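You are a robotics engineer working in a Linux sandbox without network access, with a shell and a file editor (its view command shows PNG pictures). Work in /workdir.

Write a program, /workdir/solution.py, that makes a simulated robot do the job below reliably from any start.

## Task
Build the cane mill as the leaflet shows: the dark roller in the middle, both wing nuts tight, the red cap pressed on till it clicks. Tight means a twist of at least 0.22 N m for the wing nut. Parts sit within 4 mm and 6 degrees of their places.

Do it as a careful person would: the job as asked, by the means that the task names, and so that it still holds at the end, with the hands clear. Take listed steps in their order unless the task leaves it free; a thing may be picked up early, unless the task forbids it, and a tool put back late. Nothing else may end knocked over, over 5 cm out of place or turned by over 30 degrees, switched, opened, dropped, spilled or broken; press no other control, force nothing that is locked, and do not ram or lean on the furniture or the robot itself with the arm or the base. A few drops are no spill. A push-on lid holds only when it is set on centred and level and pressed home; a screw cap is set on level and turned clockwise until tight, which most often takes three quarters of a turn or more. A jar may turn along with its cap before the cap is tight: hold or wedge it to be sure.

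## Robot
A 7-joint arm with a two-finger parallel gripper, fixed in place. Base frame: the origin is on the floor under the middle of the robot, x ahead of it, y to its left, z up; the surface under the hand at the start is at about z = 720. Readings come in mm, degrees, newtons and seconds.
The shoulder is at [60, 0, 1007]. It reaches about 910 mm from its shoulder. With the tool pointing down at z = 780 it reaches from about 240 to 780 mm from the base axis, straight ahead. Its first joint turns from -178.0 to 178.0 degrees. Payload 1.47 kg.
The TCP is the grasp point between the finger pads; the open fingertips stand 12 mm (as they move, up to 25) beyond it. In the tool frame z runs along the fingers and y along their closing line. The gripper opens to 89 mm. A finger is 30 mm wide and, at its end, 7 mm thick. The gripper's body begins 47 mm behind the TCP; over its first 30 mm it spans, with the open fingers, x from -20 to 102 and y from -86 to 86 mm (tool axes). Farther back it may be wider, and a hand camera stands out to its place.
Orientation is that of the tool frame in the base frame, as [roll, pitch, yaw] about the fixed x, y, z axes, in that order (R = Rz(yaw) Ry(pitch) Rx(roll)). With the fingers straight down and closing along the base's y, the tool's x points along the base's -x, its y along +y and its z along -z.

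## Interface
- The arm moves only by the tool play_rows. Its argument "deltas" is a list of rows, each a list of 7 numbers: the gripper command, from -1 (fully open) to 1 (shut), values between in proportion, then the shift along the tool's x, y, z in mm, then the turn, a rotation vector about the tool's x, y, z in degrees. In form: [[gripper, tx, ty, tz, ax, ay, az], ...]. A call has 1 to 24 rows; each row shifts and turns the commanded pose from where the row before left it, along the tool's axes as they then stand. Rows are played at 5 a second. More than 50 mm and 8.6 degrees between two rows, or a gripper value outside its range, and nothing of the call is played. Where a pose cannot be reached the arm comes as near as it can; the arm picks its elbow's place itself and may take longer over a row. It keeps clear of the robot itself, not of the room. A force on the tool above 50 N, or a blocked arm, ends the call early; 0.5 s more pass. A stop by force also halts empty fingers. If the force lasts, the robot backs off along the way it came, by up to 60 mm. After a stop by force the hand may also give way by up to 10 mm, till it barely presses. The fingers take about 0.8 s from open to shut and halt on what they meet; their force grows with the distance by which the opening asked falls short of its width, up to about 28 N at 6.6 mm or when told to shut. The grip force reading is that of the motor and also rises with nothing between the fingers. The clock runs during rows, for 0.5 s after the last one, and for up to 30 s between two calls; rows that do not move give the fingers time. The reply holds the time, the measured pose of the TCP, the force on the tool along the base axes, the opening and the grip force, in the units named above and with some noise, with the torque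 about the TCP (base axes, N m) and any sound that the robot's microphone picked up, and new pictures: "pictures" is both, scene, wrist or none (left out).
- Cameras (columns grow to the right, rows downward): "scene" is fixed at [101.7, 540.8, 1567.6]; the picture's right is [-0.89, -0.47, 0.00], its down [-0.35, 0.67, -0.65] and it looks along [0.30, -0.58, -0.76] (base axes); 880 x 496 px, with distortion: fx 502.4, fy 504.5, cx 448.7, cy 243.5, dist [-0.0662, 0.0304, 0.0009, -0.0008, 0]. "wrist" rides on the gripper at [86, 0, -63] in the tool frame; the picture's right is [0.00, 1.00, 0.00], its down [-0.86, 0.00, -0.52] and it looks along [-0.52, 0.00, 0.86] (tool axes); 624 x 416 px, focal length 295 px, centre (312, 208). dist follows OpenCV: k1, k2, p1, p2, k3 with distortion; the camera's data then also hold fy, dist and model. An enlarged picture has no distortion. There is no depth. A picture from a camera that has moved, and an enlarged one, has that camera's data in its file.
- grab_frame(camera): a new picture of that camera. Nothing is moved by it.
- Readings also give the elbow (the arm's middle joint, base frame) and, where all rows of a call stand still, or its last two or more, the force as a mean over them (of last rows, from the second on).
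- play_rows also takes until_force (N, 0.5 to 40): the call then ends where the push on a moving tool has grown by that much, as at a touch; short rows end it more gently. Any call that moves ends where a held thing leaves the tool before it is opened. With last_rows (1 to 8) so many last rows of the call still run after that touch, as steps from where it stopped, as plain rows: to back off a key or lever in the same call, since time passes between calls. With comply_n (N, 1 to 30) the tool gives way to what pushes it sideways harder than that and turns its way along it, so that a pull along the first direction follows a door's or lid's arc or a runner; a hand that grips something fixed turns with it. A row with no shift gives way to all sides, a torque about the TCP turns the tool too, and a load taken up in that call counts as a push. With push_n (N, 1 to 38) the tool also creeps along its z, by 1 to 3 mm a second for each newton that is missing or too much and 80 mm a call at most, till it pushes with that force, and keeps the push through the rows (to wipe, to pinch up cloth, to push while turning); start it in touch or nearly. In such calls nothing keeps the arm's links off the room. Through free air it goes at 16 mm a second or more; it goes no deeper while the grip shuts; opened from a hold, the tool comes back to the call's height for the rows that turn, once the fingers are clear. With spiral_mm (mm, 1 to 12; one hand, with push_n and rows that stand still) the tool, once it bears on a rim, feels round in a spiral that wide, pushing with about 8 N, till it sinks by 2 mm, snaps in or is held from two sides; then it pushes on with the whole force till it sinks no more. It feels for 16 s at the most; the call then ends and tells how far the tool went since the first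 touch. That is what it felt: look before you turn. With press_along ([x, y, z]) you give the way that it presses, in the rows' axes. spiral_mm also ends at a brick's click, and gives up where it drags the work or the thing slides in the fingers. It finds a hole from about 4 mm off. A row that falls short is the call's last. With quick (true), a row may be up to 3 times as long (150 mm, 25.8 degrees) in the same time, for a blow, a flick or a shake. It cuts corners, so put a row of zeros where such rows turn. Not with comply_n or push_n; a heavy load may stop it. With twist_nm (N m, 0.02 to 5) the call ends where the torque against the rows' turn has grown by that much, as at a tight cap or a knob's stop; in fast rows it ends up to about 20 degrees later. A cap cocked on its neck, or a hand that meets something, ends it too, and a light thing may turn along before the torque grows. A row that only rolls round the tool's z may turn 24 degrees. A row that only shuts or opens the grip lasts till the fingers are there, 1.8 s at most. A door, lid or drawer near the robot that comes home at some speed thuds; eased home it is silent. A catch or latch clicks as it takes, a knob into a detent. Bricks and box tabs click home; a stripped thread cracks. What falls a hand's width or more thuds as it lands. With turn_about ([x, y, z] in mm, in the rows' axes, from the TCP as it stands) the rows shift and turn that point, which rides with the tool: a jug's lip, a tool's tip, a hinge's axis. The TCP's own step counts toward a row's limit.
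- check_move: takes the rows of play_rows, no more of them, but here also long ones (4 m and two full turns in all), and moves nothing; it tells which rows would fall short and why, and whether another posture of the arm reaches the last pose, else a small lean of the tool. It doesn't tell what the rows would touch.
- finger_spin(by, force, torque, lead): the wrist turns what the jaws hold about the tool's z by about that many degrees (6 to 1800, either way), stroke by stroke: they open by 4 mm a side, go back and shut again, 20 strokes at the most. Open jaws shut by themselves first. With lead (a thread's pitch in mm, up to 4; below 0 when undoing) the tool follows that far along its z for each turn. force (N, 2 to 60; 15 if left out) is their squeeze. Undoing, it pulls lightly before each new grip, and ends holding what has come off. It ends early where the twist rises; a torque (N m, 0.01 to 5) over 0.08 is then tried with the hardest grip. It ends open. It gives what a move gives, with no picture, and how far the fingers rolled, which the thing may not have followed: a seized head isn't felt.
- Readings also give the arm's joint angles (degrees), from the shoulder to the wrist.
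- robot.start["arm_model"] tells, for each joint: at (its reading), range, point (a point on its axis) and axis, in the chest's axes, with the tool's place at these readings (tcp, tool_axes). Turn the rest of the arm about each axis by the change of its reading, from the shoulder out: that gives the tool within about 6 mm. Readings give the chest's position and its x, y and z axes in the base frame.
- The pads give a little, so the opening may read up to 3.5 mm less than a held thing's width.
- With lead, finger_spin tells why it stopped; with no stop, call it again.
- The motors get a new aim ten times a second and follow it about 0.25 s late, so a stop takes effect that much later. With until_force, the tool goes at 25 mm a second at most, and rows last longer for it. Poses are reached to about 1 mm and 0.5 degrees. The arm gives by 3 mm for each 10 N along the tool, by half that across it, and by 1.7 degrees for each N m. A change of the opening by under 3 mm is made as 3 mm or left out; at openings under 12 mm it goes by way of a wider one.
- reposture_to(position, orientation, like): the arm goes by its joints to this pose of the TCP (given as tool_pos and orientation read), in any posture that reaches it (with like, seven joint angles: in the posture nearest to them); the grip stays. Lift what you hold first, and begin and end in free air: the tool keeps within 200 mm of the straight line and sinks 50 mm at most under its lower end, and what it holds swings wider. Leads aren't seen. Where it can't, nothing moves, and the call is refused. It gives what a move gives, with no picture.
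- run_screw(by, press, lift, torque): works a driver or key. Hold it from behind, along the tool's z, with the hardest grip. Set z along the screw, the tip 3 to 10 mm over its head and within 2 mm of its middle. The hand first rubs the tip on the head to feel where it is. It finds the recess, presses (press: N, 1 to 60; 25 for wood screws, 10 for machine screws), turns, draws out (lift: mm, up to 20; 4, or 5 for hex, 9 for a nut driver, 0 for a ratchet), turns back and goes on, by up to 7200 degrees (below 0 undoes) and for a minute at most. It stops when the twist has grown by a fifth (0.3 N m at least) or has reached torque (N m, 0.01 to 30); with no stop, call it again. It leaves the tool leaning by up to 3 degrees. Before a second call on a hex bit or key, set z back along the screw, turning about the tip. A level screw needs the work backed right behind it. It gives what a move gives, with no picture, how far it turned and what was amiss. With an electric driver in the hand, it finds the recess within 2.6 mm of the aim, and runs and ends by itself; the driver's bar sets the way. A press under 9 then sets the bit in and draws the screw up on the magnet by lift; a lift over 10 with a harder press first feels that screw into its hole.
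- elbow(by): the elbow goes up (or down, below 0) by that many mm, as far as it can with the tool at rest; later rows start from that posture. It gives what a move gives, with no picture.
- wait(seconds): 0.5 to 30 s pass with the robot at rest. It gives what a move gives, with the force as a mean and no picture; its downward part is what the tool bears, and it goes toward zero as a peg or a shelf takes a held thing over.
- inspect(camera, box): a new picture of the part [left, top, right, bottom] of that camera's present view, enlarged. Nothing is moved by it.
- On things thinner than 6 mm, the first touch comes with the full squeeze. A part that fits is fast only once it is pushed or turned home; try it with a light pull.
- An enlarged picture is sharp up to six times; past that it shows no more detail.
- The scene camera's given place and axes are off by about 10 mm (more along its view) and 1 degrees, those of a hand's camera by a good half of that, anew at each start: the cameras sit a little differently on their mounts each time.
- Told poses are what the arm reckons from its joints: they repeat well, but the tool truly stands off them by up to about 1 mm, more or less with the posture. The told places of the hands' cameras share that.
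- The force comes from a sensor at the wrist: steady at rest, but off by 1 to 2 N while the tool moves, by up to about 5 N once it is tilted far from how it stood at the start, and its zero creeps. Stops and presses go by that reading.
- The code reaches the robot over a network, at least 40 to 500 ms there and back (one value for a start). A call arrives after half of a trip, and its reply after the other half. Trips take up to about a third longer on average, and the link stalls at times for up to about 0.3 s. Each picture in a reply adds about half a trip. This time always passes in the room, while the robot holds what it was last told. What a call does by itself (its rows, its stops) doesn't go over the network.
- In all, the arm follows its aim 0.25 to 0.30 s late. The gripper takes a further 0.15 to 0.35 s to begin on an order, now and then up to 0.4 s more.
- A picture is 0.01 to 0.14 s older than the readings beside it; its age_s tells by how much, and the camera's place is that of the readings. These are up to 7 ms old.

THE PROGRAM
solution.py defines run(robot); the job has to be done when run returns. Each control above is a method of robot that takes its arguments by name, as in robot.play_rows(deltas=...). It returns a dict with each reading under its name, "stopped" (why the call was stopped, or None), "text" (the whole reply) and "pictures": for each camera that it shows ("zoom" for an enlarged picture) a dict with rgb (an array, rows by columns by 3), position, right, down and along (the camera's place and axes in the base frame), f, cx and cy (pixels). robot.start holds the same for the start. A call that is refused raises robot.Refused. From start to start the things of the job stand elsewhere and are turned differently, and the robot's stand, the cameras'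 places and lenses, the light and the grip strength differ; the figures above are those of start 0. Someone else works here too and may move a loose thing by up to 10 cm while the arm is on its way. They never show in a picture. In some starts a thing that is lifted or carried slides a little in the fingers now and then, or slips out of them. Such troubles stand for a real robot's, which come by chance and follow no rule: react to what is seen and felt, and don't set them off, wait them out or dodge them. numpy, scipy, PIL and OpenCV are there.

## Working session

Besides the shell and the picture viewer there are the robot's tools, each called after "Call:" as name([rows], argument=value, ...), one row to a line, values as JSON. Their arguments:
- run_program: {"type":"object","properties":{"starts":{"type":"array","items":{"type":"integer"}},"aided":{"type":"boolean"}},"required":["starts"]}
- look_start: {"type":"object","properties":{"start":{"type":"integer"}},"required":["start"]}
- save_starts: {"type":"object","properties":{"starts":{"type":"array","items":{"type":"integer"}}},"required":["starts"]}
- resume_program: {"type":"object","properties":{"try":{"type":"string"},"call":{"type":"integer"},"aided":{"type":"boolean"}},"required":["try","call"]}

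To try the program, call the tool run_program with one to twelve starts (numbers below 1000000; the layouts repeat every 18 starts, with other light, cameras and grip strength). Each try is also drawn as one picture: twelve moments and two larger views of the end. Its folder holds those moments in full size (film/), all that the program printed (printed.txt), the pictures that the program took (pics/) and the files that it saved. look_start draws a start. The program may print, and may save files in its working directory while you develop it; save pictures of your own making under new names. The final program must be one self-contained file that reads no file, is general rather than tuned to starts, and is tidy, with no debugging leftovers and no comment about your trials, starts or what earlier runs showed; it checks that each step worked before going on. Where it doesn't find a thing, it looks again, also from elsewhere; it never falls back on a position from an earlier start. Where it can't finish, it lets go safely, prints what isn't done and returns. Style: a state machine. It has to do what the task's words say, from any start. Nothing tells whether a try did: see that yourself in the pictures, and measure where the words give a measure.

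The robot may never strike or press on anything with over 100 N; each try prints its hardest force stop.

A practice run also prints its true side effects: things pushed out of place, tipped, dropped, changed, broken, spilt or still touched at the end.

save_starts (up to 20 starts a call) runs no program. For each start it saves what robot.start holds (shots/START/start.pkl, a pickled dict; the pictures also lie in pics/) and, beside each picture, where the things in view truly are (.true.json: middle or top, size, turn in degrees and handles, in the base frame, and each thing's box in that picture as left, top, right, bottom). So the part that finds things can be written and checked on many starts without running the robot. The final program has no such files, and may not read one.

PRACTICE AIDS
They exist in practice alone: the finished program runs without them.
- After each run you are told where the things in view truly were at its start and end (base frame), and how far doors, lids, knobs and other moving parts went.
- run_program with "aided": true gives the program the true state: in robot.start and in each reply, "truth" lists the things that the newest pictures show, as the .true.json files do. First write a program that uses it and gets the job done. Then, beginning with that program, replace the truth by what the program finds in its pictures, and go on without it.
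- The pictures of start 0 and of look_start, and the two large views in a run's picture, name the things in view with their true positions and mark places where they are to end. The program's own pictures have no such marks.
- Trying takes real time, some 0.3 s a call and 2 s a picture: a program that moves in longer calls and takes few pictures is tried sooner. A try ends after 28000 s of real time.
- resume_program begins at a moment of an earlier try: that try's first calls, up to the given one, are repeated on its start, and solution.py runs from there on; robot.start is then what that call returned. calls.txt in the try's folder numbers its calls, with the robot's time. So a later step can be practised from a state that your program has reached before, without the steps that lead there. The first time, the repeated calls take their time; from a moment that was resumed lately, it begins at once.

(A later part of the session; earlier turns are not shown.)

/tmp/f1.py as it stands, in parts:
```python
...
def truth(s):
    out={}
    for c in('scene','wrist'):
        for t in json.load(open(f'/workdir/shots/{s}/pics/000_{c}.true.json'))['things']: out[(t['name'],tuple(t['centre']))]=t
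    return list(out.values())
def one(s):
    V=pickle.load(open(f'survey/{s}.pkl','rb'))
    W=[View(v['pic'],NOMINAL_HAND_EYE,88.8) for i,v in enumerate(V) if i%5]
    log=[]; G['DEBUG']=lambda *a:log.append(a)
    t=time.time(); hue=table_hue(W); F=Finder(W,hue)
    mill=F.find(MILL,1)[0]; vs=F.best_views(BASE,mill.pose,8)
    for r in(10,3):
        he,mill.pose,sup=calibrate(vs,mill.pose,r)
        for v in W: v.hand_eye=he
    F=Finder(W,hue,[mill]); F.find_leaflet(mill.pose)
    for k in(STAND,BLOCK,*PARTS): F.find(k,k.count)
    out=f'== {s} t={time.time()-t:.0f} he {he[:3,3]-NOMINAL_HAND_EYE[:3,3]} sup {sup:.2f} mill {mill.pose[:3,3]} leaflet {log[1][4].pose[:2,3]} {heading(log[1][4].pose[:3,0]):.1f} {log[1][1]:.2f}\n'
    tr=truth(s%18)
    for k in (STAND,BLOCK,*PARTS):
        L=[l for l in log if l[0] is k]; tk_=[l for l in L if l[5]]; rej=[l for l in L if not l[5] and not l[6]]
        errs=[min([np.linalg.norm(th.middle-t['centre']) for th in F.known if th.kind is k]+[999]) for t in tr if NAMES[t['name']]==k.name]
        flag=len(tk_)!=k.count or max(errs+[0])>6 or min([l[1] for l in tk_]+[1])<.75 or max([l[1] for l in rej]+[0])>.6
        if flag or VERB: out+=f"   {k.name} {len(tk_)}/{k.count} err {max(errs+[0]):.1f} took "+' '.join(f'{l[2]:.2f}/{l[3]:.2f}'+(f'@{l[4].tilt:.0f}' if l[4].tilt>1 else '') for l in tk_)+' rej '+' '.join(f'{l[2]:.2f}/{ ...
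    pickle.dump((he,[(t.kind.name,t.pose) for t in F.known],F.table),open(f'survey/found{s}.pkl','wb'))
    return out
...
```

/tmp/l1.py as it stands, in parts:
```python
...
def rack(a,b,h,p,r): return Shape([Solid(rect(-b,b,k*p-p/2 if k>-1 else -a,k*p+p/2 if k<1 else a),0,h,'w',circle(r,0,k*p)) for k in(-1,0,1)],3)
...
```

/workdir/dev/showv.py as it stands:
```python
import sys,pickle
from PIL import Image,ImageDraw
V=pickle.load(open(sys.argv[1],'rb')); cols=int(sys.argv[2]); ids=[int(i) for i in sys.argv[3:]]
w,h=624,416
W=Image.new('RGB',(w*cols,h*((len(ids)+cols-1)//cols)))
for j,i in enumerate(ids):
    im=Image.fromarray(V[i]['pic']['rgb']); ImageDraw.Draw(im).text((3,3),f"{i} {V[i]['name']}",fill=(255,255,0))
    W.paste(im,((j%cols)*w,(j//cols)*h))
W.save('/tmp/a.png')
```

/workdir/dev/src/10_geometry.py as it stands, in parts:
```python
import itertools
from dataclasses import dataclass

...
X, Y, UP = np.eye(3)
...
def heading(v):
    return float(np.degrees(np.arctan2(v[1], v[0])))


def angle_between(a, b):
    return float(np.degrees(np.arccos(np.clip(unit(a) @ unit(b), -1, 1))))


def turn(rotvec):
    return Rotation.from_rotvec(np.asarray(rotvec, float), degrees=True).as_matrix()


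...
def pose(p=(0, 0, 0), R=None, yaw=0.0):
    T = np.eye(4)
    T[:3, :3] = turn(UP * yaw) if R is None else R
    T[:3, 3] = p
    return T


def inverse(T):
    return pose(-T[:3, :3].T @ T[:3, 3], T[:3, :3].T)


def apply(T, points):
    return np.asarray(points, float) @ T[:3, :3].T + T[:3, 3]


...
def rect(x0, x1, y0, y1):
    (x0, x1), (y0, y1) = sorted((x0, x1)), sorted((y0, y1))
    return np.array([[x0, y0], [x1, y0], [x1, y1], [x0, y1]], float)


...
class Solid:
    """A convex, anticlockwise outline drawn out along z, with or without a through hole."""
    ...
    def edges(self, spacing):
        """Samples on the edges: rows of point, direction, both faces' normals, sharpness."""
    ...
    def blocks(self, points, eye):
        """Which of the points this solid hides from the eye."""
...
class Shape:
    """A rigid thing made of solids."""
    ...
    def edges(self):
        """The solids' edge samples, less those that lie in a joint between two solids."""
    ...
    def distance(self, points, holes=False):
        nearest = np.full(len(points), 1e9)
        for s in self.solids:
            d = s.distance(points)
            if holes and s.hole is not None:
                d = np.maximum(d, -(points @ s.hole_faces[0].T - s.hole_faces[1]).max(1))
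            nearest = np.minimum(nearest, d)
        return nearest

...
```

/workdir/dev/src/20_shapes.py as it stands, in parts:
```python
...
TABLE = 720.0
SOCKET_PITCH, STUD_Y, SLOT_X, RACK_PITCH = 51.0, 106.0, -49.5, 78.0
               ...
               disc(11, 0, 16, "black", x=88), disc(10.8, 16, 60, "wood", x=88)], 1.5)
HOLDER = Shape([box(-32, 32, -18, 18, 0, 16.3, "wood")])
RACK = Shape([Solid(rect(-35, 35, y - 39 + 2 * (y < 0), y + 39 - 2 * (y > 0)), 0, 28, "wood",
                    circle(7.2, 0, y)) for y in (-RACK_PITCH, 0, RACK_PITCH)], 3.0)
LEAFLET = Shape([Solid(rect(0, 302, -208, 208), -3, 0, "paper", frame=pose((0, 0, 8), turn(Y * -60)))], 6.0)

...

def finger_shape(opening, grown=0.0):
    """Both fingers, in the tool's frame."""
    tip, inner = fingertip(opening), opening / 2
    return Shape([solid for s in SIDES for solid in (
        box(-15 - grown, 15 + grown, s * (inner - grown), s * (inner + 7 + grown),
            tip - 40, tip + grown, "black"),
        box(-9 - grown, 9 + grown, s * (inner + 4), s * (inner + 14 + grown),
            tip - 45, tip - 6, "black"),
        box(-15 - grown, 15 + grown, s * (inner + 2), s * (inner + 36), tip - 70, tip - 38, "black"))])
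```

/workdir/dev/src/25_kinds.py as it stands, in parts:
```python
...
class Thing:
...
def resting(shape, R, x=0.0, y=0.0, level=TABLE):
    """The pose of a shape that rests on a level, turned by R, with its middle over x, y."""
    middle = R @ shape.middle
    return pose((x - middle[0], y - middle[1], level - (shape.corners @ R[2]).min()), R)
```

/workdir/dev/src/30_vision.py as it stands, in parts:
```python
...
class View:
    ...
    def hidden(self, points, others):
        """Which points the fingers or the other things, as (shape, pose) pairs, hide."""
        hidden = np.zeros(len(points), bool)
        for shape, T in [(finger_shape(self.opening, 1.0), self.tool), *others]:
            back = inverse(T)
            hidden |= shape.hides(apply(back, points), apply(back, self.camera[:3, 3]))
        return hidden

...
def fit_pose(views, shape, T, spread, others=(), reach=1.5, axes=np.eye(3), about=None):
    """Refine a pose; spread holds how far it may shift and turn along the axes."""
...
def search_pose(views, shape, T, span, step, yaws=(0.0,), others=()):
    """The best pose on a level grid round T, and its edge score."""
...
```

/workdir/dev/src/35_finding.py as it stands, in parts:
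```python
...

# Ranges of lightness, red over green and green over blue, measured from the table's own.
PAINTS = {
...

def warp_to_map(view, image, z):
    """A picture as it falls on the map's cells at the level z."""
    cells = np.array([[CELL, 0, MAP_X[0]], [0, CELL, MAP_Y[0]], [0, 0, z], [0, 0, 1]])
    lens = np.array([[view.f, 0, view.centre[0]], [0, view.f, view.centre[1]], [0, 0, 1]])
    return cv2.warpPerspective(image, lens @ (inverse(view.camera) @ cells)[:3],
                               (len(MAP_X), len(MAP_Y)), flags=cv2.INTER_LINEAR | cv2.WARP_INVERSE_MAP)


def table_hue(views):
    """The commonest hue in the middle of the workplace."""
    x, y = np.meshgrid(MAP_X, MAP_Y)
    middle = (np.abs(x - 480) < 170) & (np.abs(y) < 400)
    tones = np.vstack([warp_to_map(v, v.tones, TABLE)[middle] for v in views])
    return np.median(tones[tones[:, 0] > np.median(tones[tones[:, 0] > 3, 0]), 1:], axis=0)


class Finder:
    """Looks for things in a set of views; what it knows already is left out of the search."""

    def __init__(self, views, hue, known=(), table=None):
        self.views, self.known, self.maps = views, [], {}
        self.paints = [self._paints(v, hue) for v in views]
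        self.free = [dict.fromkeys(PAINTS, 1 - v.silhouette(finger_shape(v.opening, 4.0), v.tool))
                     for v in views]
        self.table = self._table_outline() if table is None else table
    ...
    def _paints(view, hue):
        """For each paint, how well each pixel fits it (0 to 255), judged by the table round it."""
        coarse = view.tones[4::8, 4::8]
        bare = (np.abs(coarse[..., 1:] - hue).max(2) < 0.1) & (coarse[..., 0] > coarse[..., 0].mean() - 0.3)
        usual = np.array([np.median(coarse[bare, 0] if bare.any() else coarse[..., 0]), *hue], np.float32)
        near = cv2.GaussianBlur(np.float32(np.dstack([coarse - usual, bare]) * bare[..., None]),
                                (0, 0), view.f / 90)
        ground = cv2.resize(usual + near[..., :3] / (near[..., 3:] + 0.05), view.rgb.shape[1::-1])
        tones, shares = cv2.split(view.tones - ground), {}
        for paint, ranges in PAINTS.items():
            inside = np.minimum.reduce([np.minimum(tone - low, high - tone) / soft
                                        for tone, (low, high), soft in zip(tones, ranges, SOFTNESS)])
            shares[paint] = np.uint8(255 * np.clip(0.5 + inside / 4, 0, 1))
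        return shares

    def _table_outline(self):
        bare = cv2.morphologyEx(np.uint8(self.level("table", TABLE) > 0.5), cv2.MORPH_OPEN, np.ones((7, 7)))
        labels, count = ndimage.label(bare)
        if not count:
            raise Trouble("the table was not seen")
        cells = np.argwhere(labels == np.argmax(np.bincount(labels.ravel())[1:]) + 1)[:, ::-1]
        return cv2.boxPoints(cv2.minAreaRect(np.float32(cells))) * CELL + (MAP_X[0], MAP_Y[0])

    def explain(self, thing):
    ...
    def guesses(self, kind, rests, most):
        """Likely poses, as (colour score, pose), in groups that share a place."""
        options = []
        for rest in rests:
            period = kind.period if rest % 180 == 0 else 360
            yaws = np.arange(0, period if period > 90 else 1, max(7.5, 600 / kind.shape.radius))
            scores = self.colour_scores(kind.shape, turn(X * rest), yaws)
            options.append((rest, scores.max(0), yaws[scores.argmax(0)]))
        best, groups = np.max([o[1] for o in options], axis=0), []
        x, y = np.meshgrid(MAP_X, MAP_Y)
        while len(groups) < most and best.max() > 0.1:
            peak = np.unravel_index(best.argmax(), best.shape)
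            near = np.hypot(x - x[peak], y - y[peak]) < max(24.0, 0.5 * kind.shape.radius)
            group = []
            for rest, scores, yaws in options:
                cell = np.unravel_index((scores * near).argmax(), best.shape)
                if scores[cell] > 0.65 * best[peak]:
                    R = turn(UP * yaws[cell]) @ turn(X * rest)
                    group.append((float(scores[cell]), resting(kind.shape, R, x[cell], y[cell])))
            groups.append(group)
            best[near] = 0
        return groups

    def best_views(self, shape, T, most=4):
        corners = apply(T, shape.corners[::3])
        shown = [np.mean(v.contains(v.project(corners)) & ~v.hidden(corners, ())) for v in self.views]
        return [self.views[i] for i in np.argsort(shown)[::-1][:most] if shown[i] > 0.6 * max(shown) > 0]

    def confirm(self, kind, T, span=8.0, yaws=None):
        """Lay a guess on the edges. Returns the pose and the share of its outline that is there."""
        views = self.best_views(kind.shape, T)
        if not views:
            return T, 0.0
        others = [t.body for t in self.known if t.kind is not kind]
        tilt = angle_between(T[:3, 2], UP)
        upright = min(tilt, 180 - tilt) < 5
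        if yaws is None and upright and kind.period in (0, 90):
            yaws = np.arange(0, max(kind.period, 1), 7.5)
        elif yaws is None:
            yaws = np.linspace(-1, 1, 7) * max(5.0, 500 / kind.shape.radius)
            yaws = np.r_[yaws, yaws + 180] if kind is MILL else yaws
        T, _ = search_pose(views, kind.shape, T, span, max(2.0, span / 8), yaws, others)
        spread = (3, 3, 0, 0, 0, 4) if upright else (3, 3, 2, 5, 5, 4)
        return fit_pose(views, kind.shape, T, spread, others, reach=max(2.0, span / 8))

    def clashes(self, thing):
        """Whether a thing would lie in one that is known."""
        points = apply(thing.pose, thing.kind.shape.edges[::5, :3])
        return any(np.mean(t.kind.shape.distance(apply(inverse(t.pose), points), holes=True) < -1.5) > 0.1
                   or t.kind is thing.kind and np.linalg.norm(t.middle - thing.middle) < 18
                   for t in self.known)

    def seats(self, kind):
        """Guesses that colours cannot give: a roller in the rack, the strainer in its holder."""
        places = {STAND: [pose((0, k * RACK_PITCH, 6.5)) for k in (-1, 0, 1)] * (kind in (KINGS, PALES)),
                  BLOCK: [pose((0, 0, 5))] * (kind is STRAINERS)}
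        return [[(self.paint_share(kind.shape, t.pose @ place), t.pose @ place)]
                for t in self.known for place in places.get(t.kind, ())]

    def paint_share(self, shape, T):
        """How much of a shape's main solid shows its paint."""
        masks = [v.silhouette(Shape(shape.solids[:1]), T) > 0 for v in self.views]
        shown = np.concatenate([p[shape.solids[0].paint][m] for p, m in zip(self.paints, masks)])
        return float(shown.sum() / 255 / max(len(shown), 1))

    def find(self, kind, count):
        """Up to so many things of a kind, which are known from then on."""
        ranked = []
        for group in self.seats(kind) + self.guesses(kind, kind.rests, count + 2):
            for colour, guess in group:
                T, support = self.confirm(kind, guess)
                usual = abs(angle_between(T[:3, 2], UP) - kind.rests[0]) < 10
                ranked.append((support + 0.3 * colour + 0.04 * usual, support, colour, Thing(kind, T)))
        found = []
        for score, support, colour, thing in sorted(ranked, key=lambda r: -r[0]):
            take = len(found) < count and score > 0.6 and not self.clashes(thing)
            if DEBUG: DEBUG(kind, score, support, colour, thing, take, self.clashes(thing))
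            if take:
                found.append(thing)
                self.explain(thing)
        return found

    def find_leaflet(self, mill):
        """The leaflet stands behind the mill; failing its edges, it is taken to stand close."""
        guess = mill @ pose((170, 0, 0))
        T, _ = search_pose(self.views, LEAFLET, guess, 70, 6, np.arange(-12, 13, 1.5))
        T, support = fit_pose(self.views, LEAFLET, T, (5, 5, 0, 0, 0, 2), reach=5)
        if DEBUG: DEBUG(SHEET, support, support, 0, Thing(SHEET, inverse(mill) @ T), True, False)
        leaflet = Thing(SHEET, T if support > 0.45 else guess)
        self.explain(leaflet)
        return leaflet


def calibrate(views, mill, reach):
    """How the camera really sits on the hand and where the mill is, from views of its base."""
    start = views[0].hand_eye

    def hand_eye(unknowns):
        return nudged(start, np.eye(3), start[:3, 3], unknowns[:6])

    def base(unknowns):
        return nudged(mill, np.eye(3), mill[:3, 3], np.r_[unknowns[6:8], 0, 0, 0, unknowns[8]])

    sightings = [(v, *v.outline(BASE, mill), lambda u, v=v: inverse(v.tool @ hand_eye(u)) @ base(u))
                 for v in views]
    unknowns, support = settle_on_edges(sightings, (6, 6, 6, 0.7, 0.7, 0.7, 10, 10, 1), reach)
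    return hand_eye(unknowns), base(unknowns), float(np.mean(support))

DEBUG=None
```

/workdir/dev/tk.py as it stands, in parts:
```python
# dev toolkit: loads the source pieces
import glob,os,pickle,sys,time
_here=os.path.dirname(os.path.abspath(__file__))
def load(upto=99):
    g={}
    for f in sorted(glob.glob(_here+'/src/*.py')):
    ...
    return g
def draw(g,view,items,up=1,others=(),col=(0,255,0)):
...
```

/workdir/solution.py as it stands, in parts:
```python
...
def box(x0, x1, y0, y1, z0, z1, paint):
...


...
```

View /tmp/a.png

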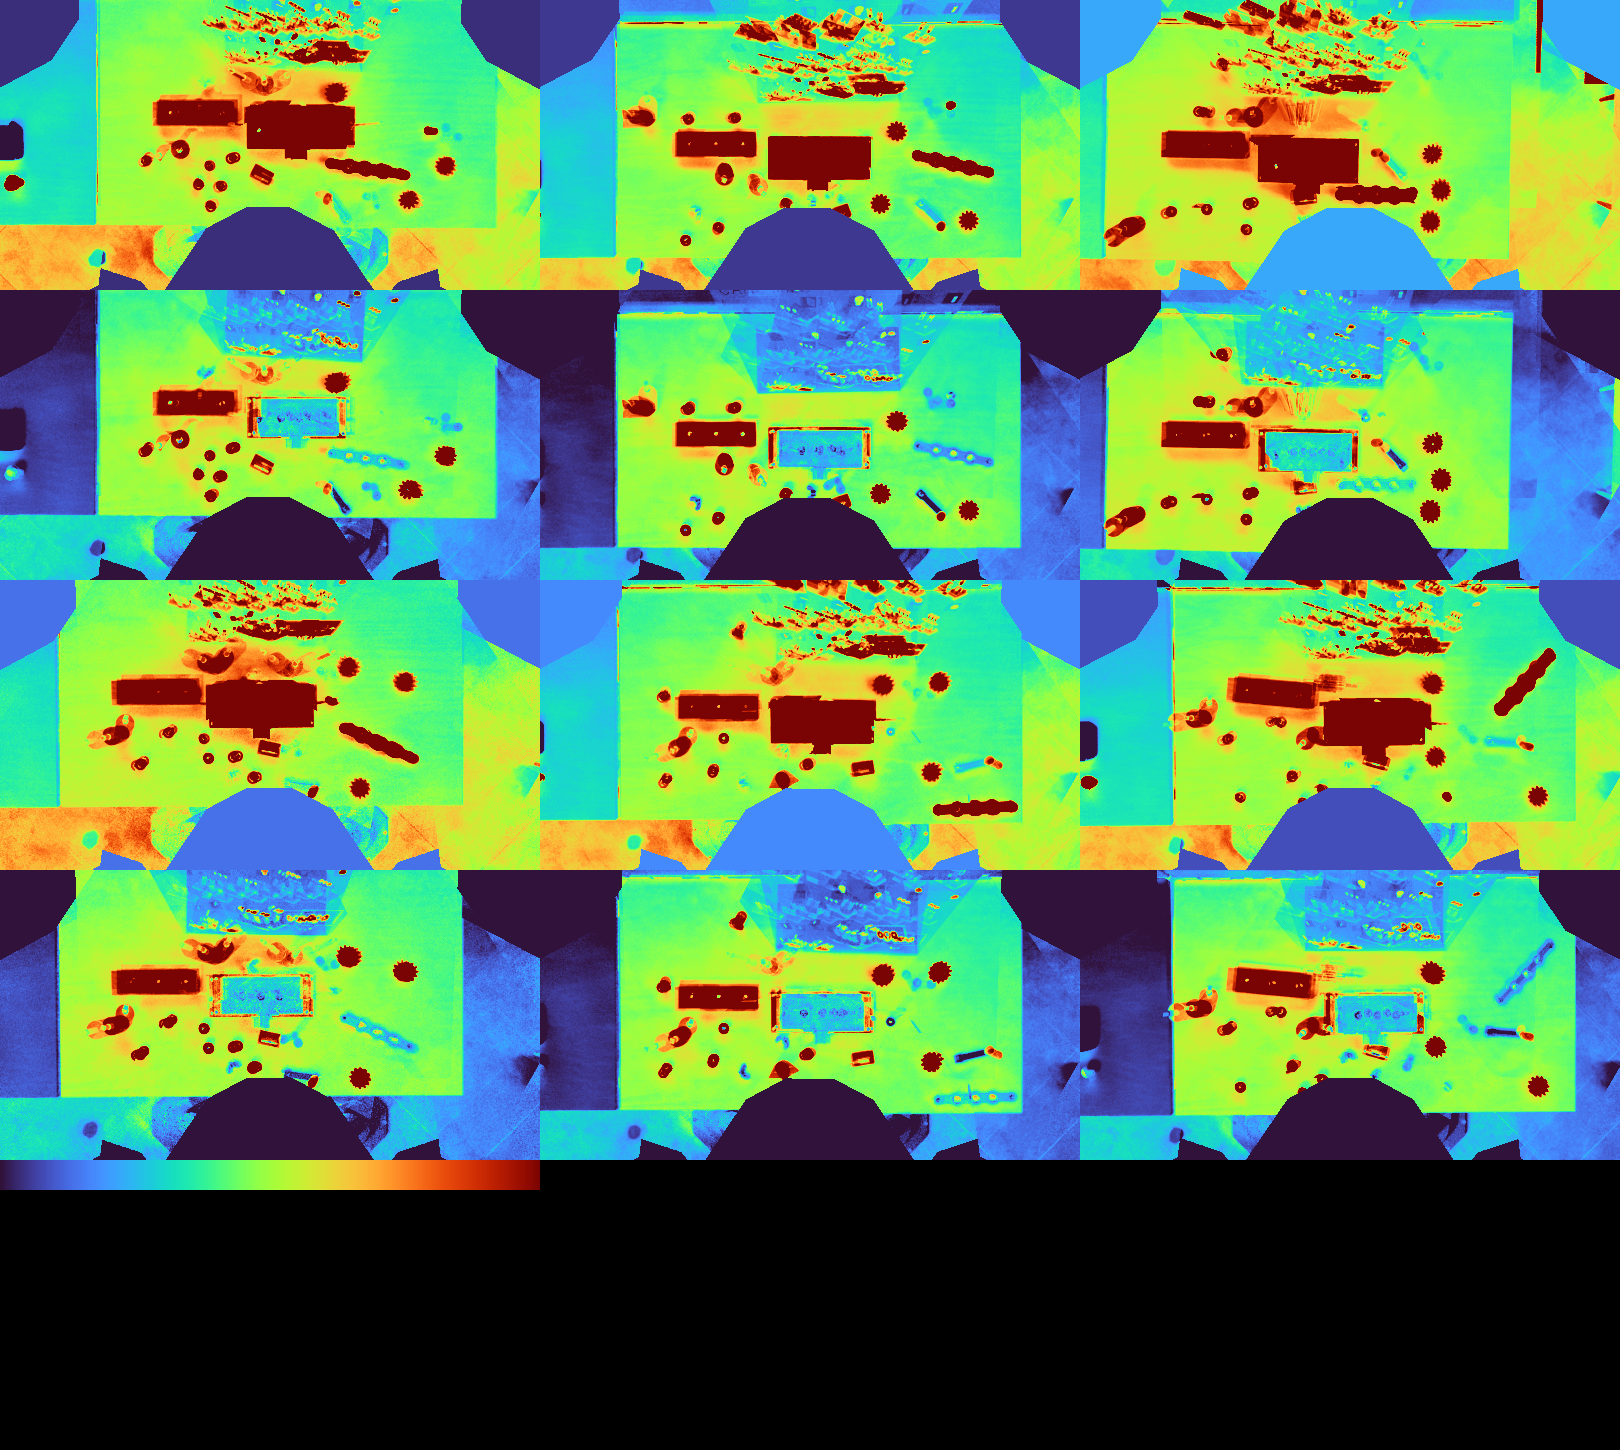

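```bash
cd /workdir/dev; python - <<'E'
s=open('src/35_finding.py').read()
a=s.index("# Ranges of lightness"); b=s.index("def warp_to_map")
s=s[:a]+'''# Ranges of lightness, warmth and greenness, measured from those of the table.
PAINTS = {
    "table": ((-0.9, 0.4), (-0.09, 0.13), (-0.045, 0.06)),
    "red": ((-1.7, 0.3), (0.55, 2.5), (-2.5, -0.55)),
    "plate": ((-1.5, -0.2), (0.28, 0.8), (-0.55, -0.1)),
    "yellow": ((-1.4, 0.3), (0.1, 0.5), (0.48, 2.5)),
    "brass": ((-1.3, 0.4), (0.1, 0.5), (0.11, 0.5)),
    "wood": ((-0.68, 0.3), (0.14, 0.42), (-0.1, 0.11)),
    "dark": ((-1.5, -0.5), (0.04, 0.32), (-0.17, 0.05)),
    "black": ((-2.5, -0.5), (-0.22, 0.04), (-0.2, 0.0)),
    "steel": ((-0.85, 0.8), (-0.17, 0.2), (-0.3, -0.05)),
}
SOFTNESS = (0.06, 0.015, 0.012)
CELL = 4.0
MAP_X, MAP_Y = np.arange(140.0, 920.0, CELL), np.arange(-760.0, 760.0, CELL)


def colours(view):
    light, warmth, green_over_blue = cv2.split(view.tones)
    return cv2.merge([light, warmth, green_over_blue - warmth])


'''+s[b:]
s=s.replace("warp_to_map(v, v.tones, TABLE)","warp_to_map(v, colours(v), TABLE)")
s=s.replace('''        coarse = view.tones[4::8, 4::8]
        bare = (np.abs(coarse[..., 1:] - hue).max(2) < 0.1) & (coarse[..., 0] > coarse[..., 0].mean() - 0.3)
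''','''        coarse = colours(view)[4::8, 4::8]
        bare = np.all(np.abs(coarse[..., 1:] - hue) < (0.09, 0.035), axis=2)
        bare &= coarse[..., 0] > coarse[..., 0].mean() - 0.3
''').replace("cv2.split(view.tones - ground)","cv2.split(colours(view) - ground)").replace("(near[..., 3:] + 0.05)","(near[..., 3:] + 0.1)")
s=s.replace("np.ones((7, 7)))","np.ones((5, 5)))")
a=s.index("    def find(self"); b=s.index("    def find_leaflet")
s=s[:a]+'''    def find(self, kind, count, rests=None):
        """Up to so many things of a kind, which are known from then on."""
        ranked, sure = [], 0
        groups = self.seats(kind) + self.guesses(kind, rests or kind.rests, count + 3)
        for group in sorted(groups, key=lambda g: -max(g)[0]):
            if sure >= count:
                break
            for colour, _, guess in group:
                T, support = self.confirm(kind, guess)
                usual = abs(angle_between(T[:3, 2], UP) - kind.rests[0]) < 10
                ranked.append((support - 0.04 * (not usual) + min(colour - 0.3, 0), Thing(kind, T), colour))
            sure += max(r[0] for r in ranked[-len(group):]) > 0.75
        found = []
        for score, thing, colour in sorted(ranked, key=lambda r: -r[0]):
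            take = len(found) < count and score > 0.55 and not self.clashes(thing)
            if DEBUG: DEBUG(kind, score, score, colour, thing, take, self.clashes(thing))
            if take:
                found.append(thing)
                self.explain(thing)
        return found

'''+s[b:]
s=s.replace("group.append((float(scores[cell]), resting(","group.append((float(scores[cell]), rest, resting(")
s=s.replace("as (colour score, pose)","as (colour score, rest, pose)")
a=s.index("    def seats(self"); b=s.index("    def paint_share")
s=s[:a]+'''    def seats(self, kind):
        """Guesses that the colour maps cannot give: in the rack, in the strainer's holder."""
        if kind is STRAINERS:
            return [[(1.0, 0, t.pose @ pose((0, 0, 4.6)))] for t in self.known if t.kind is BLOCK]
        holes = [T for t in self.known if t.kind is STAND and kind in (KINGS, PALES) for T in rack_holes(t)]
        return [[(self.paint_share(kind.shape, T), 0, T)] for T in holes]

'''+s[b:]
s=s.replace('''class Finder:''','''def rack_holes(rack):
    return [rack.pose @ pose((0, k * RACK_PITCH, 6.5)) for k in (-1, 0, 1)]


class Finder:''')
open('src/35_finding.py','w').write(s)
s=open('src/10_geometry.py').read()
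s=s.replace('''        for s in self.solids:
            todo = np.flatnonzero(near & ~hidden)
            if len(todo):
                hidden[todo] = s.blocks(points[todo], eye)
''','''        for s in self.solids:
            todo = np.flatnonzero(near & ~hidden)
            if not len(todo):
                break
            hidden[todo] = s.blocks(points[todo], eye)
''').replace("import itertools\n","import functools\nimport itertools\n")
open('src/10_geometry.py','w').write(s)
s=open('src/20_shapes.py').read()
s=s.replace("def finger_shape(","@functools.lru_cache(maxsize=64)\ndef finger_shape(")
open('src/20_shapes.py','w').write(s)
s=open('/tmp/f1.py').read()
s=s.replace("for k in(STAND,BLOCK,*PARTS): F.find(k,k.count)","""log[:]=log[-2:]
    for k in(STAND,BLOCK,*PARTS): F.find(k,k.count,None if k in(KINGS,PALES) else k.rests[:1])""").replace("or min([l[1] for l in tk_]+[1])<.75 or max([l[1] for l in rej]+[0])>.6","or min([l[1] for l in tk_]+[1])<.68 or max([l[1] for l in rej]+[0])>.5").replace(">6 or",">8 or")
open('/tmp/f1.py','w').write(s)
E
cp /tmp/f1.py findtest.py; export OMP_NUM_THREADS=1 OPENBLAS_NUM_THREADS=1; time python findtest.py $(seq 0 17)
```

```text
== 0 t=36 he [10.3  3.6  3.7] sup 0.87 mill [582.9 -79.9 720. ] leaflet [176.6  16.5] -3.0 0.72
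   gear 2/3 err 144.3 took 0.90/0.76 0.88/0.75 rej 
   strainer 0/1 err 999.0 took  rej 
   wing nut 1/2 err 0.0 took 0.79/0.62@86 rej 0.27/0.56@93[919. 122.]
== 1 t=36 he [ 0.9  0.6 -1.5] sup 0.91 mill [ 529.  -132.3  720. ] leaflet [127.7 -29.1] -1.1 0.48
   gear 2/3 err 186.5 took 0.86/0.70 0.80/0.74 rej 
   pale roller 1/2 err 3.2 took 0.82/0.59 rej 0.20/0.70@0[573. 232.]
   bush 5/6 err 91.1 took 0.94/0.71 0.90/0.75 0.86/0.77 0.85/0.74 0.77/0.82 rej 0.41/0.27@0[ 705. -376.]
   strainer 0/1 err 999.0 took  rej 
   wing nut 1/2 err 0.0 took 0.80/0.72@89 rej 0.20/0.54@90[ 304. -738.]
== 2 t=43 he [ 5.2 -2.1  1.6] sup 0.87 mill [583.7  68.5 720. ] leaflet [168.9  10.4] -3.1 0.52
   gear 2/3 err 139.1 took 0.88/0.74 0.87/0.77 rej 
   strainer 0/1 err 999.0 took  rej 
   wing nut 1/2 err 0.0 took 0.79/0.68@87 rej 0.40/0.51@97[ 789. -125.]multiprocessing.pool.RemoteTraceback: 
"""
Traceback (most recent call last):
  File "/workdir/dev/findtest.py", line 15, in one
    mill=F.find(MILL,1)[0]; vs=F.best_views(BASE,mill.pose,8)
         ~~~~~~~~~~~~~~^^^
IndexError: list index out of range
"""

The above exception was the direct cause of the following exception:

Traceback (most recent call last):
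  File "/workdir/dev/findtest.py", line 36, in <module>
    for o in p.imap(one,S): print(o,end='',flush=True)
             ~~~~~~^^^^^^^
IndexError: list index out of range

real	1m19.280s
user	2m33.626s
sys	0m2.330s
```

```bash
cd /workdir/dev; python - <<'E'
s=open('src/20_shapes.py').read()
s=s.replace('HOLDER = Shape([box(-32, 32, -18, 18, 0, 16.3, "wood")])','HOLDER = Shape([Solid(rect(-32, 32, -18, 18), 0, 16.3, "wood", rect(-24, 24, -3, 3))])')
open('src/20_shapes.py','w').write(s)
s=open('src/35_finding.py').read()
s=s.replace("def find(self, kind, count, rests=None):","def find(self, kind, count, rests=None, least=0.55):").replace("score > 0.55 and","score > least and")
open('src/35_finding.py','w').write(s)
s=open('findtest.py').read()
s=s.replace("F.find(MILL,1)","F.find(MILL,1,least=0.2)").replace("    tr=truth(s%18)","    tr=truth(s%18)\n    if len(S)==1:\n        for l in log: out+=f'{l[0].name} {l[1]:.2f} {l[3]:.2f} {l[4].middle} {l[5:]}\\n'")
open('findtest.py','w').write(s)
E
export OMP_NUM_THREADS=1 OPENBLAS_NUM_THREADS=1; time python findtest.py 1 | head -45
```

```text
== 1 t=37 he [ 0.9  0.6 -1.5] sup 0.91 mill [ 529.  -132.3  720. ] leaflet [127.7 -29.1] -1.1 0.48
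base 0.85 0.33 [ 516.5 -132.3  791. ] (True, False)
leaflet 0.48 0.00 [204.5 -30.5 138. ] (True, False)
rack 0.89 0.78 [570.8 150.8 734. ] (True, False)
strainer holder 0.81 0.65 [ 318.5 -185.5  728.1] (True, False)
gear 0.86 0.70 [ 423.2 -204.9  731. ] (True, False)
gear 0.80 0.74 [ 586.9 -635.9  731. ] (True, False)
gear 0.80 0.73 [ 586.9 -635.9  731. ] (False, True)
head beam 0.85 0.83 [ 335.8 -377.3  726. ] (True, False)
crank 0.84 0.52 [ 367.2 -607.1  750. ] (True, False)
pillar 0.90 0.54 [ 553.6 -392.1  757.5] (True, False)
pillar 0.90 0.56 [ 492.7 -511.4  757.5] (True, False)
dark roller 0.79 0.56 [748.1 128.2 798. ] (True, False)
dark roller 0.34 0.48 [740.6 133.7 768.9] (False, True)
dark roller 0.31 0.51 [740.8 131.3 758.2] (False, True)
dark roller 0.28 0.48 [782.7 107.8 743.5] (False, True)
dark roller 0.22 0.49 [721.9 132.1 780.4] (False, True)
pale roller 0.82 0.59 [482.2 376.  786. ] (True, False)
pale roller 0.82 0.59 [481.9 376.  786. ] (False, True)
pale roller 0.37 0.57 [484.4 370.  771.8] (False, True)
pale roller 0.30 0.55 [486.4 367.1 761.6] (False, True)
pale roller 0.28 0.57 [482.2 376.  772.8] (False, True)
pale roller 0.27 0.78 [560.8  81.6 792.5] (False, True)
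pale roller 0.22 0.88 [563.  146.8 792.5] (False, True)
pale roller 0.21 0.55 [474.  383.5 761.9] (False, True)
pale roller 0.20 0.70 [572.8 231.6 792.5] (False, False)
pale roller 0.17 0.51 [499.7 392.4 745.1] (False, True)
pale roller 0.16 0.51 [480.4 373.9 744.6] (False, True)
pale roller 0.16 0.55 [490.  380.3 754. ] (False, True)
pale roller 0.15 0.55 [480.  374.4 754.7] (False, True)
bush 0.94 0.71 [415.3 -73.3 731.5] (True, False)
bush 0.90 0.75 [376.1 105.9 731.5] (True, False)
bush 0.86 0.77 [413.6  -0.  731.5] (True, False)
bush 0.85 0.74 [430.5 125.  731.5] (True, False)
bush 0.77 0.82 [405.7 196.7 731.5] (True, False)
bush 0.41 0.27 [ 704.5 -375.9  731.5] (False, False)
bush 0.40 0.30 [ 880.1 -402.9  731.5] (False, False)
bush 0.37 0.19 [ 463.7 -390.4  731.5] (False, False)
bush 0.35 0.20 [ 841.2 -371.8  731.5] (False, False)
red cap 0.86 0.88 [ 273.1 -281.9  726.2] (True, False)
strainer 0.77 1.00 [ 316.1 -185.5  743.6] (True, False)
wing nut 0.80 0.72 [479.7 205.2 728.7] (True, False)
wing nut 0.20 0.54 [ 304.1 -737.7  728.3] (False, False)
wing nut 0.20 0.54 [ 304.1 -737.7  728.3] (False, False)
wing nut 0.18 0.54 [ 399.9 -732.8  729.3] (False, False)
real	0m37.671s
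user	0m36.680s
sys	0m0.956s
```

```bash
cd /workdir/dev; python showv.py survey/1.pkl 3 10 13 19
```

```text
(no output)
```

View /tmp/a.png

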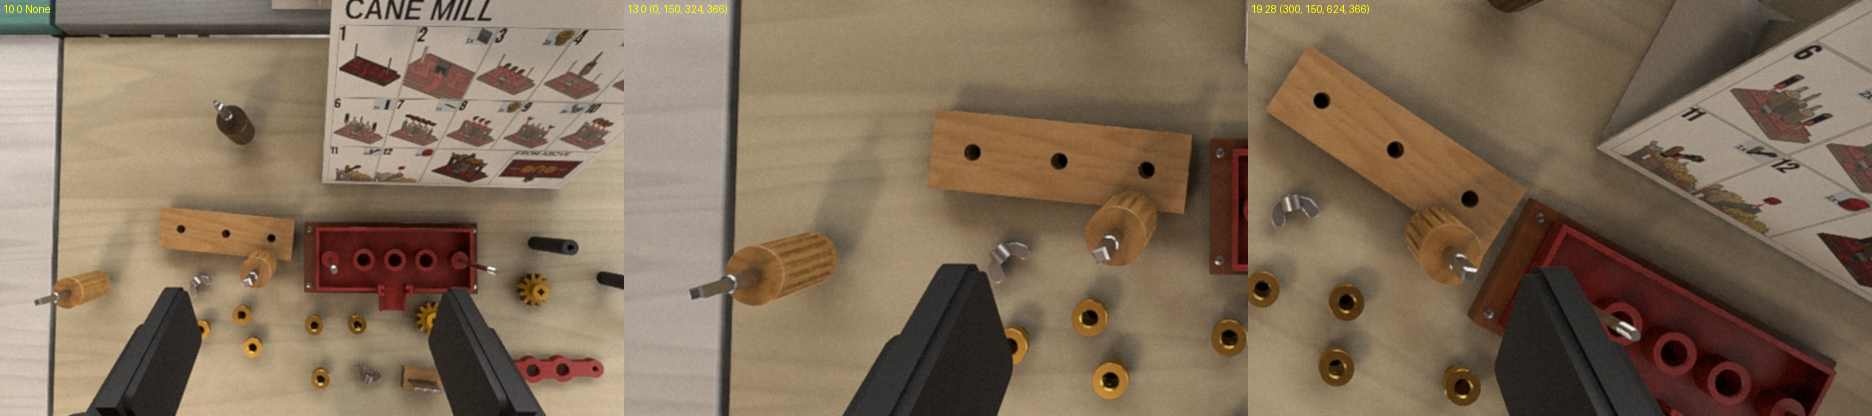

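```bash
cd /workdir/dev; python - <<'E'
s=open('src/20_shapes.py').read()
a=s.index("LEAFLET = "); b=s.index("\n",a)
s=s[:a]+'''LEAFLET = Shape([Solid([(0, 0), (156, 0), (156, 270)], -208, 208, "paper", frame=pose(R=turn(X * 90)))], 6.0)'''+s[b:]
open('src/20_shapes.py','w').write(s)
s=open('src/35_finding.py').read()
a=s.index("    def find_leaflet"); b=s.index("def calibrate")
s=s[:a].rstrip()+"\n\n\n"+s[b:]
s=s.replace('''(-0.3, -0.05)),
}''','''(-0.3, -0.05)),
    "paper": ((-0.9, 0.6), (-0.15, 0.15), (-0.3, -0.045)),
}''')
s=s.replace('''            groups.append(group)
            best[near] = 0
''','''                scores[near] = 0
            groups.append(group)
            best[near] = 0
''')
s=s.replace('''            yaws = np.arange(0, period if period > 90 else 1, max(7.5, 600 / kind.shape.radius))
''','''            yaws = np.arange(0, period if period > 90 else 1, max(7.5, 600 / kind.shape.radius))
            if kind in (MILL, SHEET):       # they face the robot
                yaws = np.arange(-40.0, 41.0, 4.0)
''').replace('''            yaws = np.r_[yaws, yaws + 180] if kind is MILL else yaws
''','')
a=s.index("    def confirm("); b=s.index("    def clashes")
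s=s[:a]+'''    def confirm(self, kind, T):
        """Lay a guess on the edges. Returns the pose and the share of its outline that is there."""
        shape, views = kind.shape, self.best_views(kind.shape, T)
        if not views:
            return T, 0.0
        others = [t.body for t in self.known if t.kind is not kind]
        upright = abs(T[2, 2]) > 0.99
        if upright and kind.period in (0, 90):
            yaws = np.arange(0, max(kind.period, 1), 7.5)
        else:
            yaws = np.linspace(-1, 1, 7) * max(4.0, 500 / shape.radius)
        span = max(10.0, shape.radius / 10)
        T, _ = search_pose(views, shape, T, span, span / 5, yaws, others)
        T, support = fit_pose(views, shape, T, (3, 3, 0, 0, 0, 4), others, reach=span / 5)
        if kind.grips:      # a loose part may lean on something
            free, free_support = fit_pose(views, shape, T, (3, 3, 4, 5, 5, 4), others, reach=3.5)
            if free_support > support + 0.05 and apply(free, shape.corners)[:, 2].min() > TABLE - 3:
                return free, free_support - 0.03
        return T, support

'''+s[b:]
open('src/35_finding.py','w').write(s)
s=open('findtest.py').read()
s=s.replace("F.find_leaflet(mill.pose)","lf=F.find(SHEET,1,least=.2)[0]; LF=inverse(mill.pose)@lf.pose; ls=max(l[1] for l in log if l[0] is SHEET)")
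s=s.replace("{log[1][4].pose[:2,3]} {heading(log[1][4].pose[:3,0]):.1f} {log[1][1]:.2f}","{LF[:2,3]} {heading(LF[:3,0]):.1f} {ls:.2f}").replace("    log[:]=log[-2:]\n","")
s=s.replace("enumerate(V) if i%5]","enumerate(V)]")
open('findtest.py','w').write(s)
E
export OMP_NUM_THREADS=1 OPENBLAS_NUM_THREADS=1; time python findtest.py $(seq 0 17)
```

```text
== 0 t=47 he [9.9 3.5 3.7] sup 0.88 mill [582.8 -80.1 720. ] leaflet [206.7   3.6] 8.0 0.48
== 1 t=52 he [ 0.9  1.3 -2.2] sup 0.90 mill [ 529.4 -131.8  720. ] leaflet [128.  -88.8] -1.1 0.76
   strainer 1/1 err 230.2 took 0.61/0.51 rej 0.51/0.64@0[467. 207.]
== 2 t=53 he [ 5.  -4.5  1.3] sup 0.86 mill [583.3  70.3 720. ] leaflet [201.2   3.4] 7.3 0.43
   pale roller 2/2 err 3.6 took 0.87/0.62 0.72/0.69@90 rej 0.63/0.63@90[726. 492.]
== 3 t=50 he [ -2.4  -1.5 -14.6] sup 0.92 mill [529.4 -83.1 720. ] leaflet [198.4  15.7] 7.7 0.50
== 4 t=51 he [ -3.3   1.3 -10.1] sup 0.88 mill [479.8  67.2 720. ] leaflet [189.9   2.3] 3.8 0.46
   wing nut 1/2 err 0.0 took 0.77/0.73@90 rej 0.33/0.62@90[ 675. -115.]
== 5 t=43 he [-4.   3.   7.8] sup 0.92 mill [530.9 -29.8 720. ] leaflet [191.6  -2.1] 0.3 0.62
== 6 t=43 he [-5.6  1.7 -5.5] sup 0.89 mill [482.7 -27.7 720. ] leaflet [187.  -33.6] 7.7 0.48
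== 7 t=57 he [-13.6  -0.5   4.8] sup 0.78 mill [520.9  21.2 720. ] leaflet [195.3  -1.8] -0.6 0.46
   rack 1/1 err 0.0 took 0.73/0.85 rej 0.59/0.59@0[562. 248.]
   gear 3/3 err 9.9 took 0.78/0.74@2 0.74/0.70@2 0.69/0.78 rej 
   pillar 2/2 err 9.8 took 0.81/0.63 0.79/0.62 rej 
   dark roller 1/1 err 9.9 took 0.89/0.68 rej 
   pale roller 2/2 err 9.6 took 0.87/0.64 0.71/0.60 rej 0.29/0.89@0[557. 244.]
   bush 6/6 err 9.5 took 0.86/0.77 0.78/0.78 0.75/0.66@5 0.73/0.73@1 0.70/0.63@3 0.68/0.66 rej 
   wing nut 2/2 err 0.0 took 0.75/0.71@89 0.68/0.62@90 rej 0.35/0.50@102[ 228. -341.]
== 8 t=47 he [-1.7  0.4 -4.7] sup 0.89 mill [480.5  73.9 720. ] leaflet [208.5   0.4] 7.6 0.42
   bush 6/6 err 8.8 took 0.92/0.72 0.87/0.74 0.86/0.72@3 0.85/0.70 0.83/0.76 0.74/0.75 rej 0.35/0.11@0[699. -40.]
== 9 t=51 he [-10.4   4.9  -1.5] sup 0.92 mill [481.2 115.1 720. ] leaflet [202.2 -17.2] 4.5 0.55
   strainer holder 0/1 err 0.0 took  rej 0.48/0.58@0[288. 632.]
   pillar 2/2 err 9.4 took 0.90/0.74 0.88/0.62@2 rej 
   bush 6/6 err 12.4 took 0.95/0.76 0.90/0.74 0.89/0.75 0.89/0.72 0.87/0.75@2 0.69/0.69 rej 
   strainer 0/1 err 999.0 took  rej 0.53/0.61@5[ 206. -484.]
   wing nut 1/2 err 0.0 took 0.82/0.67@90 rej 0.42/0.57@77[673. -79.]
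== 10 t=49 he [-1.4 -2.4 -0.2] sup 0.90 mill [483.2  14.1 720. ] leaflet [194.   -7.9] 3.7 0.51
   rack 1/1 err 0.0 took 0.72/0.85 rej 0.52/0.60@0[524. 245.]
   gear 3/3 err 8.1 took 0.95/0.69 0.83/0.64 0.75/0.63 rej 
   crank 1/1 err 8.2 took 0.66/0.59 rej 0.57/0.37@0[ 889. -234.]
   pillar 2/2 err 7.4 took 0.96/0.62 0.62/0.57 rej 0.58/0.41@0[177. 202.]
   bush 6/6 err 9.6 took 0.97/0.64 0.84/0.64 0.84/0.60 0.77/0.53 0.68/0.62 0.65/0.53 rej 
   red cap 1/1 err 0.0 took 0.58/0.85 rej 
   strainer 1/1 err 8.1 took 0.88/1.00 rej 
   wing nut 1/2 err 0.0 took 0.69/0.70@90 rej 0.27/0.54@90[ 606. -596.]
== 11 t=72 he [ -4.8  -4.3 -11. ] sup 0.67 mill [ 631.7 -134.7  720. ] leaflet [183.5 -22.1] 3.3 0.57
   rack 1/1 err 0.0 took 0.63/0.80 rej 0.53/0.58@0[657. 128.]
   gear 3/3 err 5.9 took 0.70/0.75 0.68/0.62 0.66/0.71 rej 0.36/0.24@0[ 787. -368.]
   head beam 1/1 err 5.8 took 0.65/0.79 rej 0.46/0.44@0[ 478. -538.]
   crank 1/1 err 5.6 took 0.66/0.49 rej 0.42/0.33@0[327.  70.]
   pillar 2/2 err 5.3 took 0.86/0.67 0.62/0.62 rej 0.38/0.36@0[322. 228.]
   dark roller 1/1 err 4.0 took 0.64/0.60 rej 0.21/0.55@75[440.  18.]
   pale roller 1/2 err 264.0 took 0.61/0.58 rej 0.43/0.40@0[ 470. -170.]
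   bush 6/6 err 5.3 took 0.82/0.58 0.77/0.72 0.71/0.72 0.68/0.70 0.62/0.56 0.60/0.60 rej 0.07/0.19@0[778. 176.]
   strainer 1/1 err 7.3 took 0.78/0.63 rej 0.65/0.63@0[531. 269.]
   wing nut 2/2 err 0.0 took 0.66/0.73@90 0.58/0.61@90 rej 0.40/0.54@90[913.  64.]
== 12 t=50 he [ 1.4 -0.5  9.2] sup 0.90 mill [580.4  24.7 720. ] leaflet [286.3 129. ] -32.4 0.44
   wing nut 1/2 err 0.0 took 0.80/0.76@90 rej 0.46/0.61@90[767. -90.]
== 13 t=52 he [-7.5  0.9  0.9] sup 0.78 mill [522.9 -32.6 720. ] leaflet [200.9 -40.6] 7.4 0.45
   rack 1/1 err 0.0 took 0.62/0.86 rej 0.55/0.60@0[564. 195.]
   pillar 2/2 err 9.3 took 0.82/0.59 0.78/0.55@1 rej 
   pale roller 2/2 err 11.4 took 0.81/0.55@2 0.80/0.65 rej 0.22/0.55@90[460. 125.]
   bush 6/6 err 9.3 took 0.86/0.63@3 0.84/0.72@2 0.76/0.71@4 0.73/0.65 0.66/0.69@7 0.64/0.62@10 rej 0.29/0.12@0[ 736. -213.]
   wing nut 2/2 err 0.0 took 0.69/0.72@91 0.68/0.72@87 rej 0.42/0.52@103[261. 572.]
== 14 t=45 he [-4.8 -1.4 -2. ] sup 0.91 mill [532.3 -31.4 720. ] leaflet [210.8 -87.4] 8.4 0.52
== 15 t=36 he [-3.6  1.9 -7. ] sup 0.89 mill [ 480.1 -127.6  720. ] leaflet [192.1 -12.9] 7.2 0.50
   bush 4/6 err 114.7 took 0.97/0.64 0.93/0.73 0.92/0.68 0.91/0.50 rej 
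== 16 t=61 he [ 6.3 -5.5  4.6] sup 0.74 mill [542.8  25.7 720. ] leaflet [205.9   3.9] 4.3 0.48
   rack 1/1 err 0.0 took 0.56/0.82 rej 0.38/0.55@0[585. 280.]
   strainer holder 1/1 err 0.0 took 0.65/0.51 rej 0.42/0.53@0[617. 140.]
   gear 3/3 err 12.9 took 0.73/0.80 0.71/0.65 0.63/0.56 rej 0.24/0.22@0[ 429. -218.]
   head beam 1/1 err 14.1 took 0.92/0.74 rej 
   crank 1/1 err 13.3 took 0.63/0.58 rej 0.39/0.34@0[ 241. -135.]
   pillar 2/2 err 12.4 took 0.77/0.66 0.70/0.59 rej 0.44/0.48@0[ 230. -362.]
   dark roller 1/1 err 14.4 took 0.64/0.50 rej 0.46/0.32@90[479.  93.]
   pale roller 2/2 err 12.1 took 0.64/0.39 0.58/0.57 rej 0.20/0.62@0[588. 405.]
   bush 6/6 err 14.9 took 0.80/0.69 0.77/0.52 0.69/0.55 0.62/0.55 0.61/0.52 0.58/0.47 rej 
   red cap 1/1 err 0.0 took 0.61/0.69 rej 
   strainer 1/1 err 12.2 took 0.75/0.58 rej 
   wing nut 2/2 err 0.0 took 0.65/0.57@90 0.61/0.67@90 rej 0.36/0.52@90[ 736. -138.]
== 17 t=42 he [-0.9 -0.6  4.7] sup 0.92 mill [531.2 -77.4 720. ] leaflet [357.7 153.2] -45.1 0.50
real	7m39.666s
user	14m39.449s
sys	0m6.933s
```

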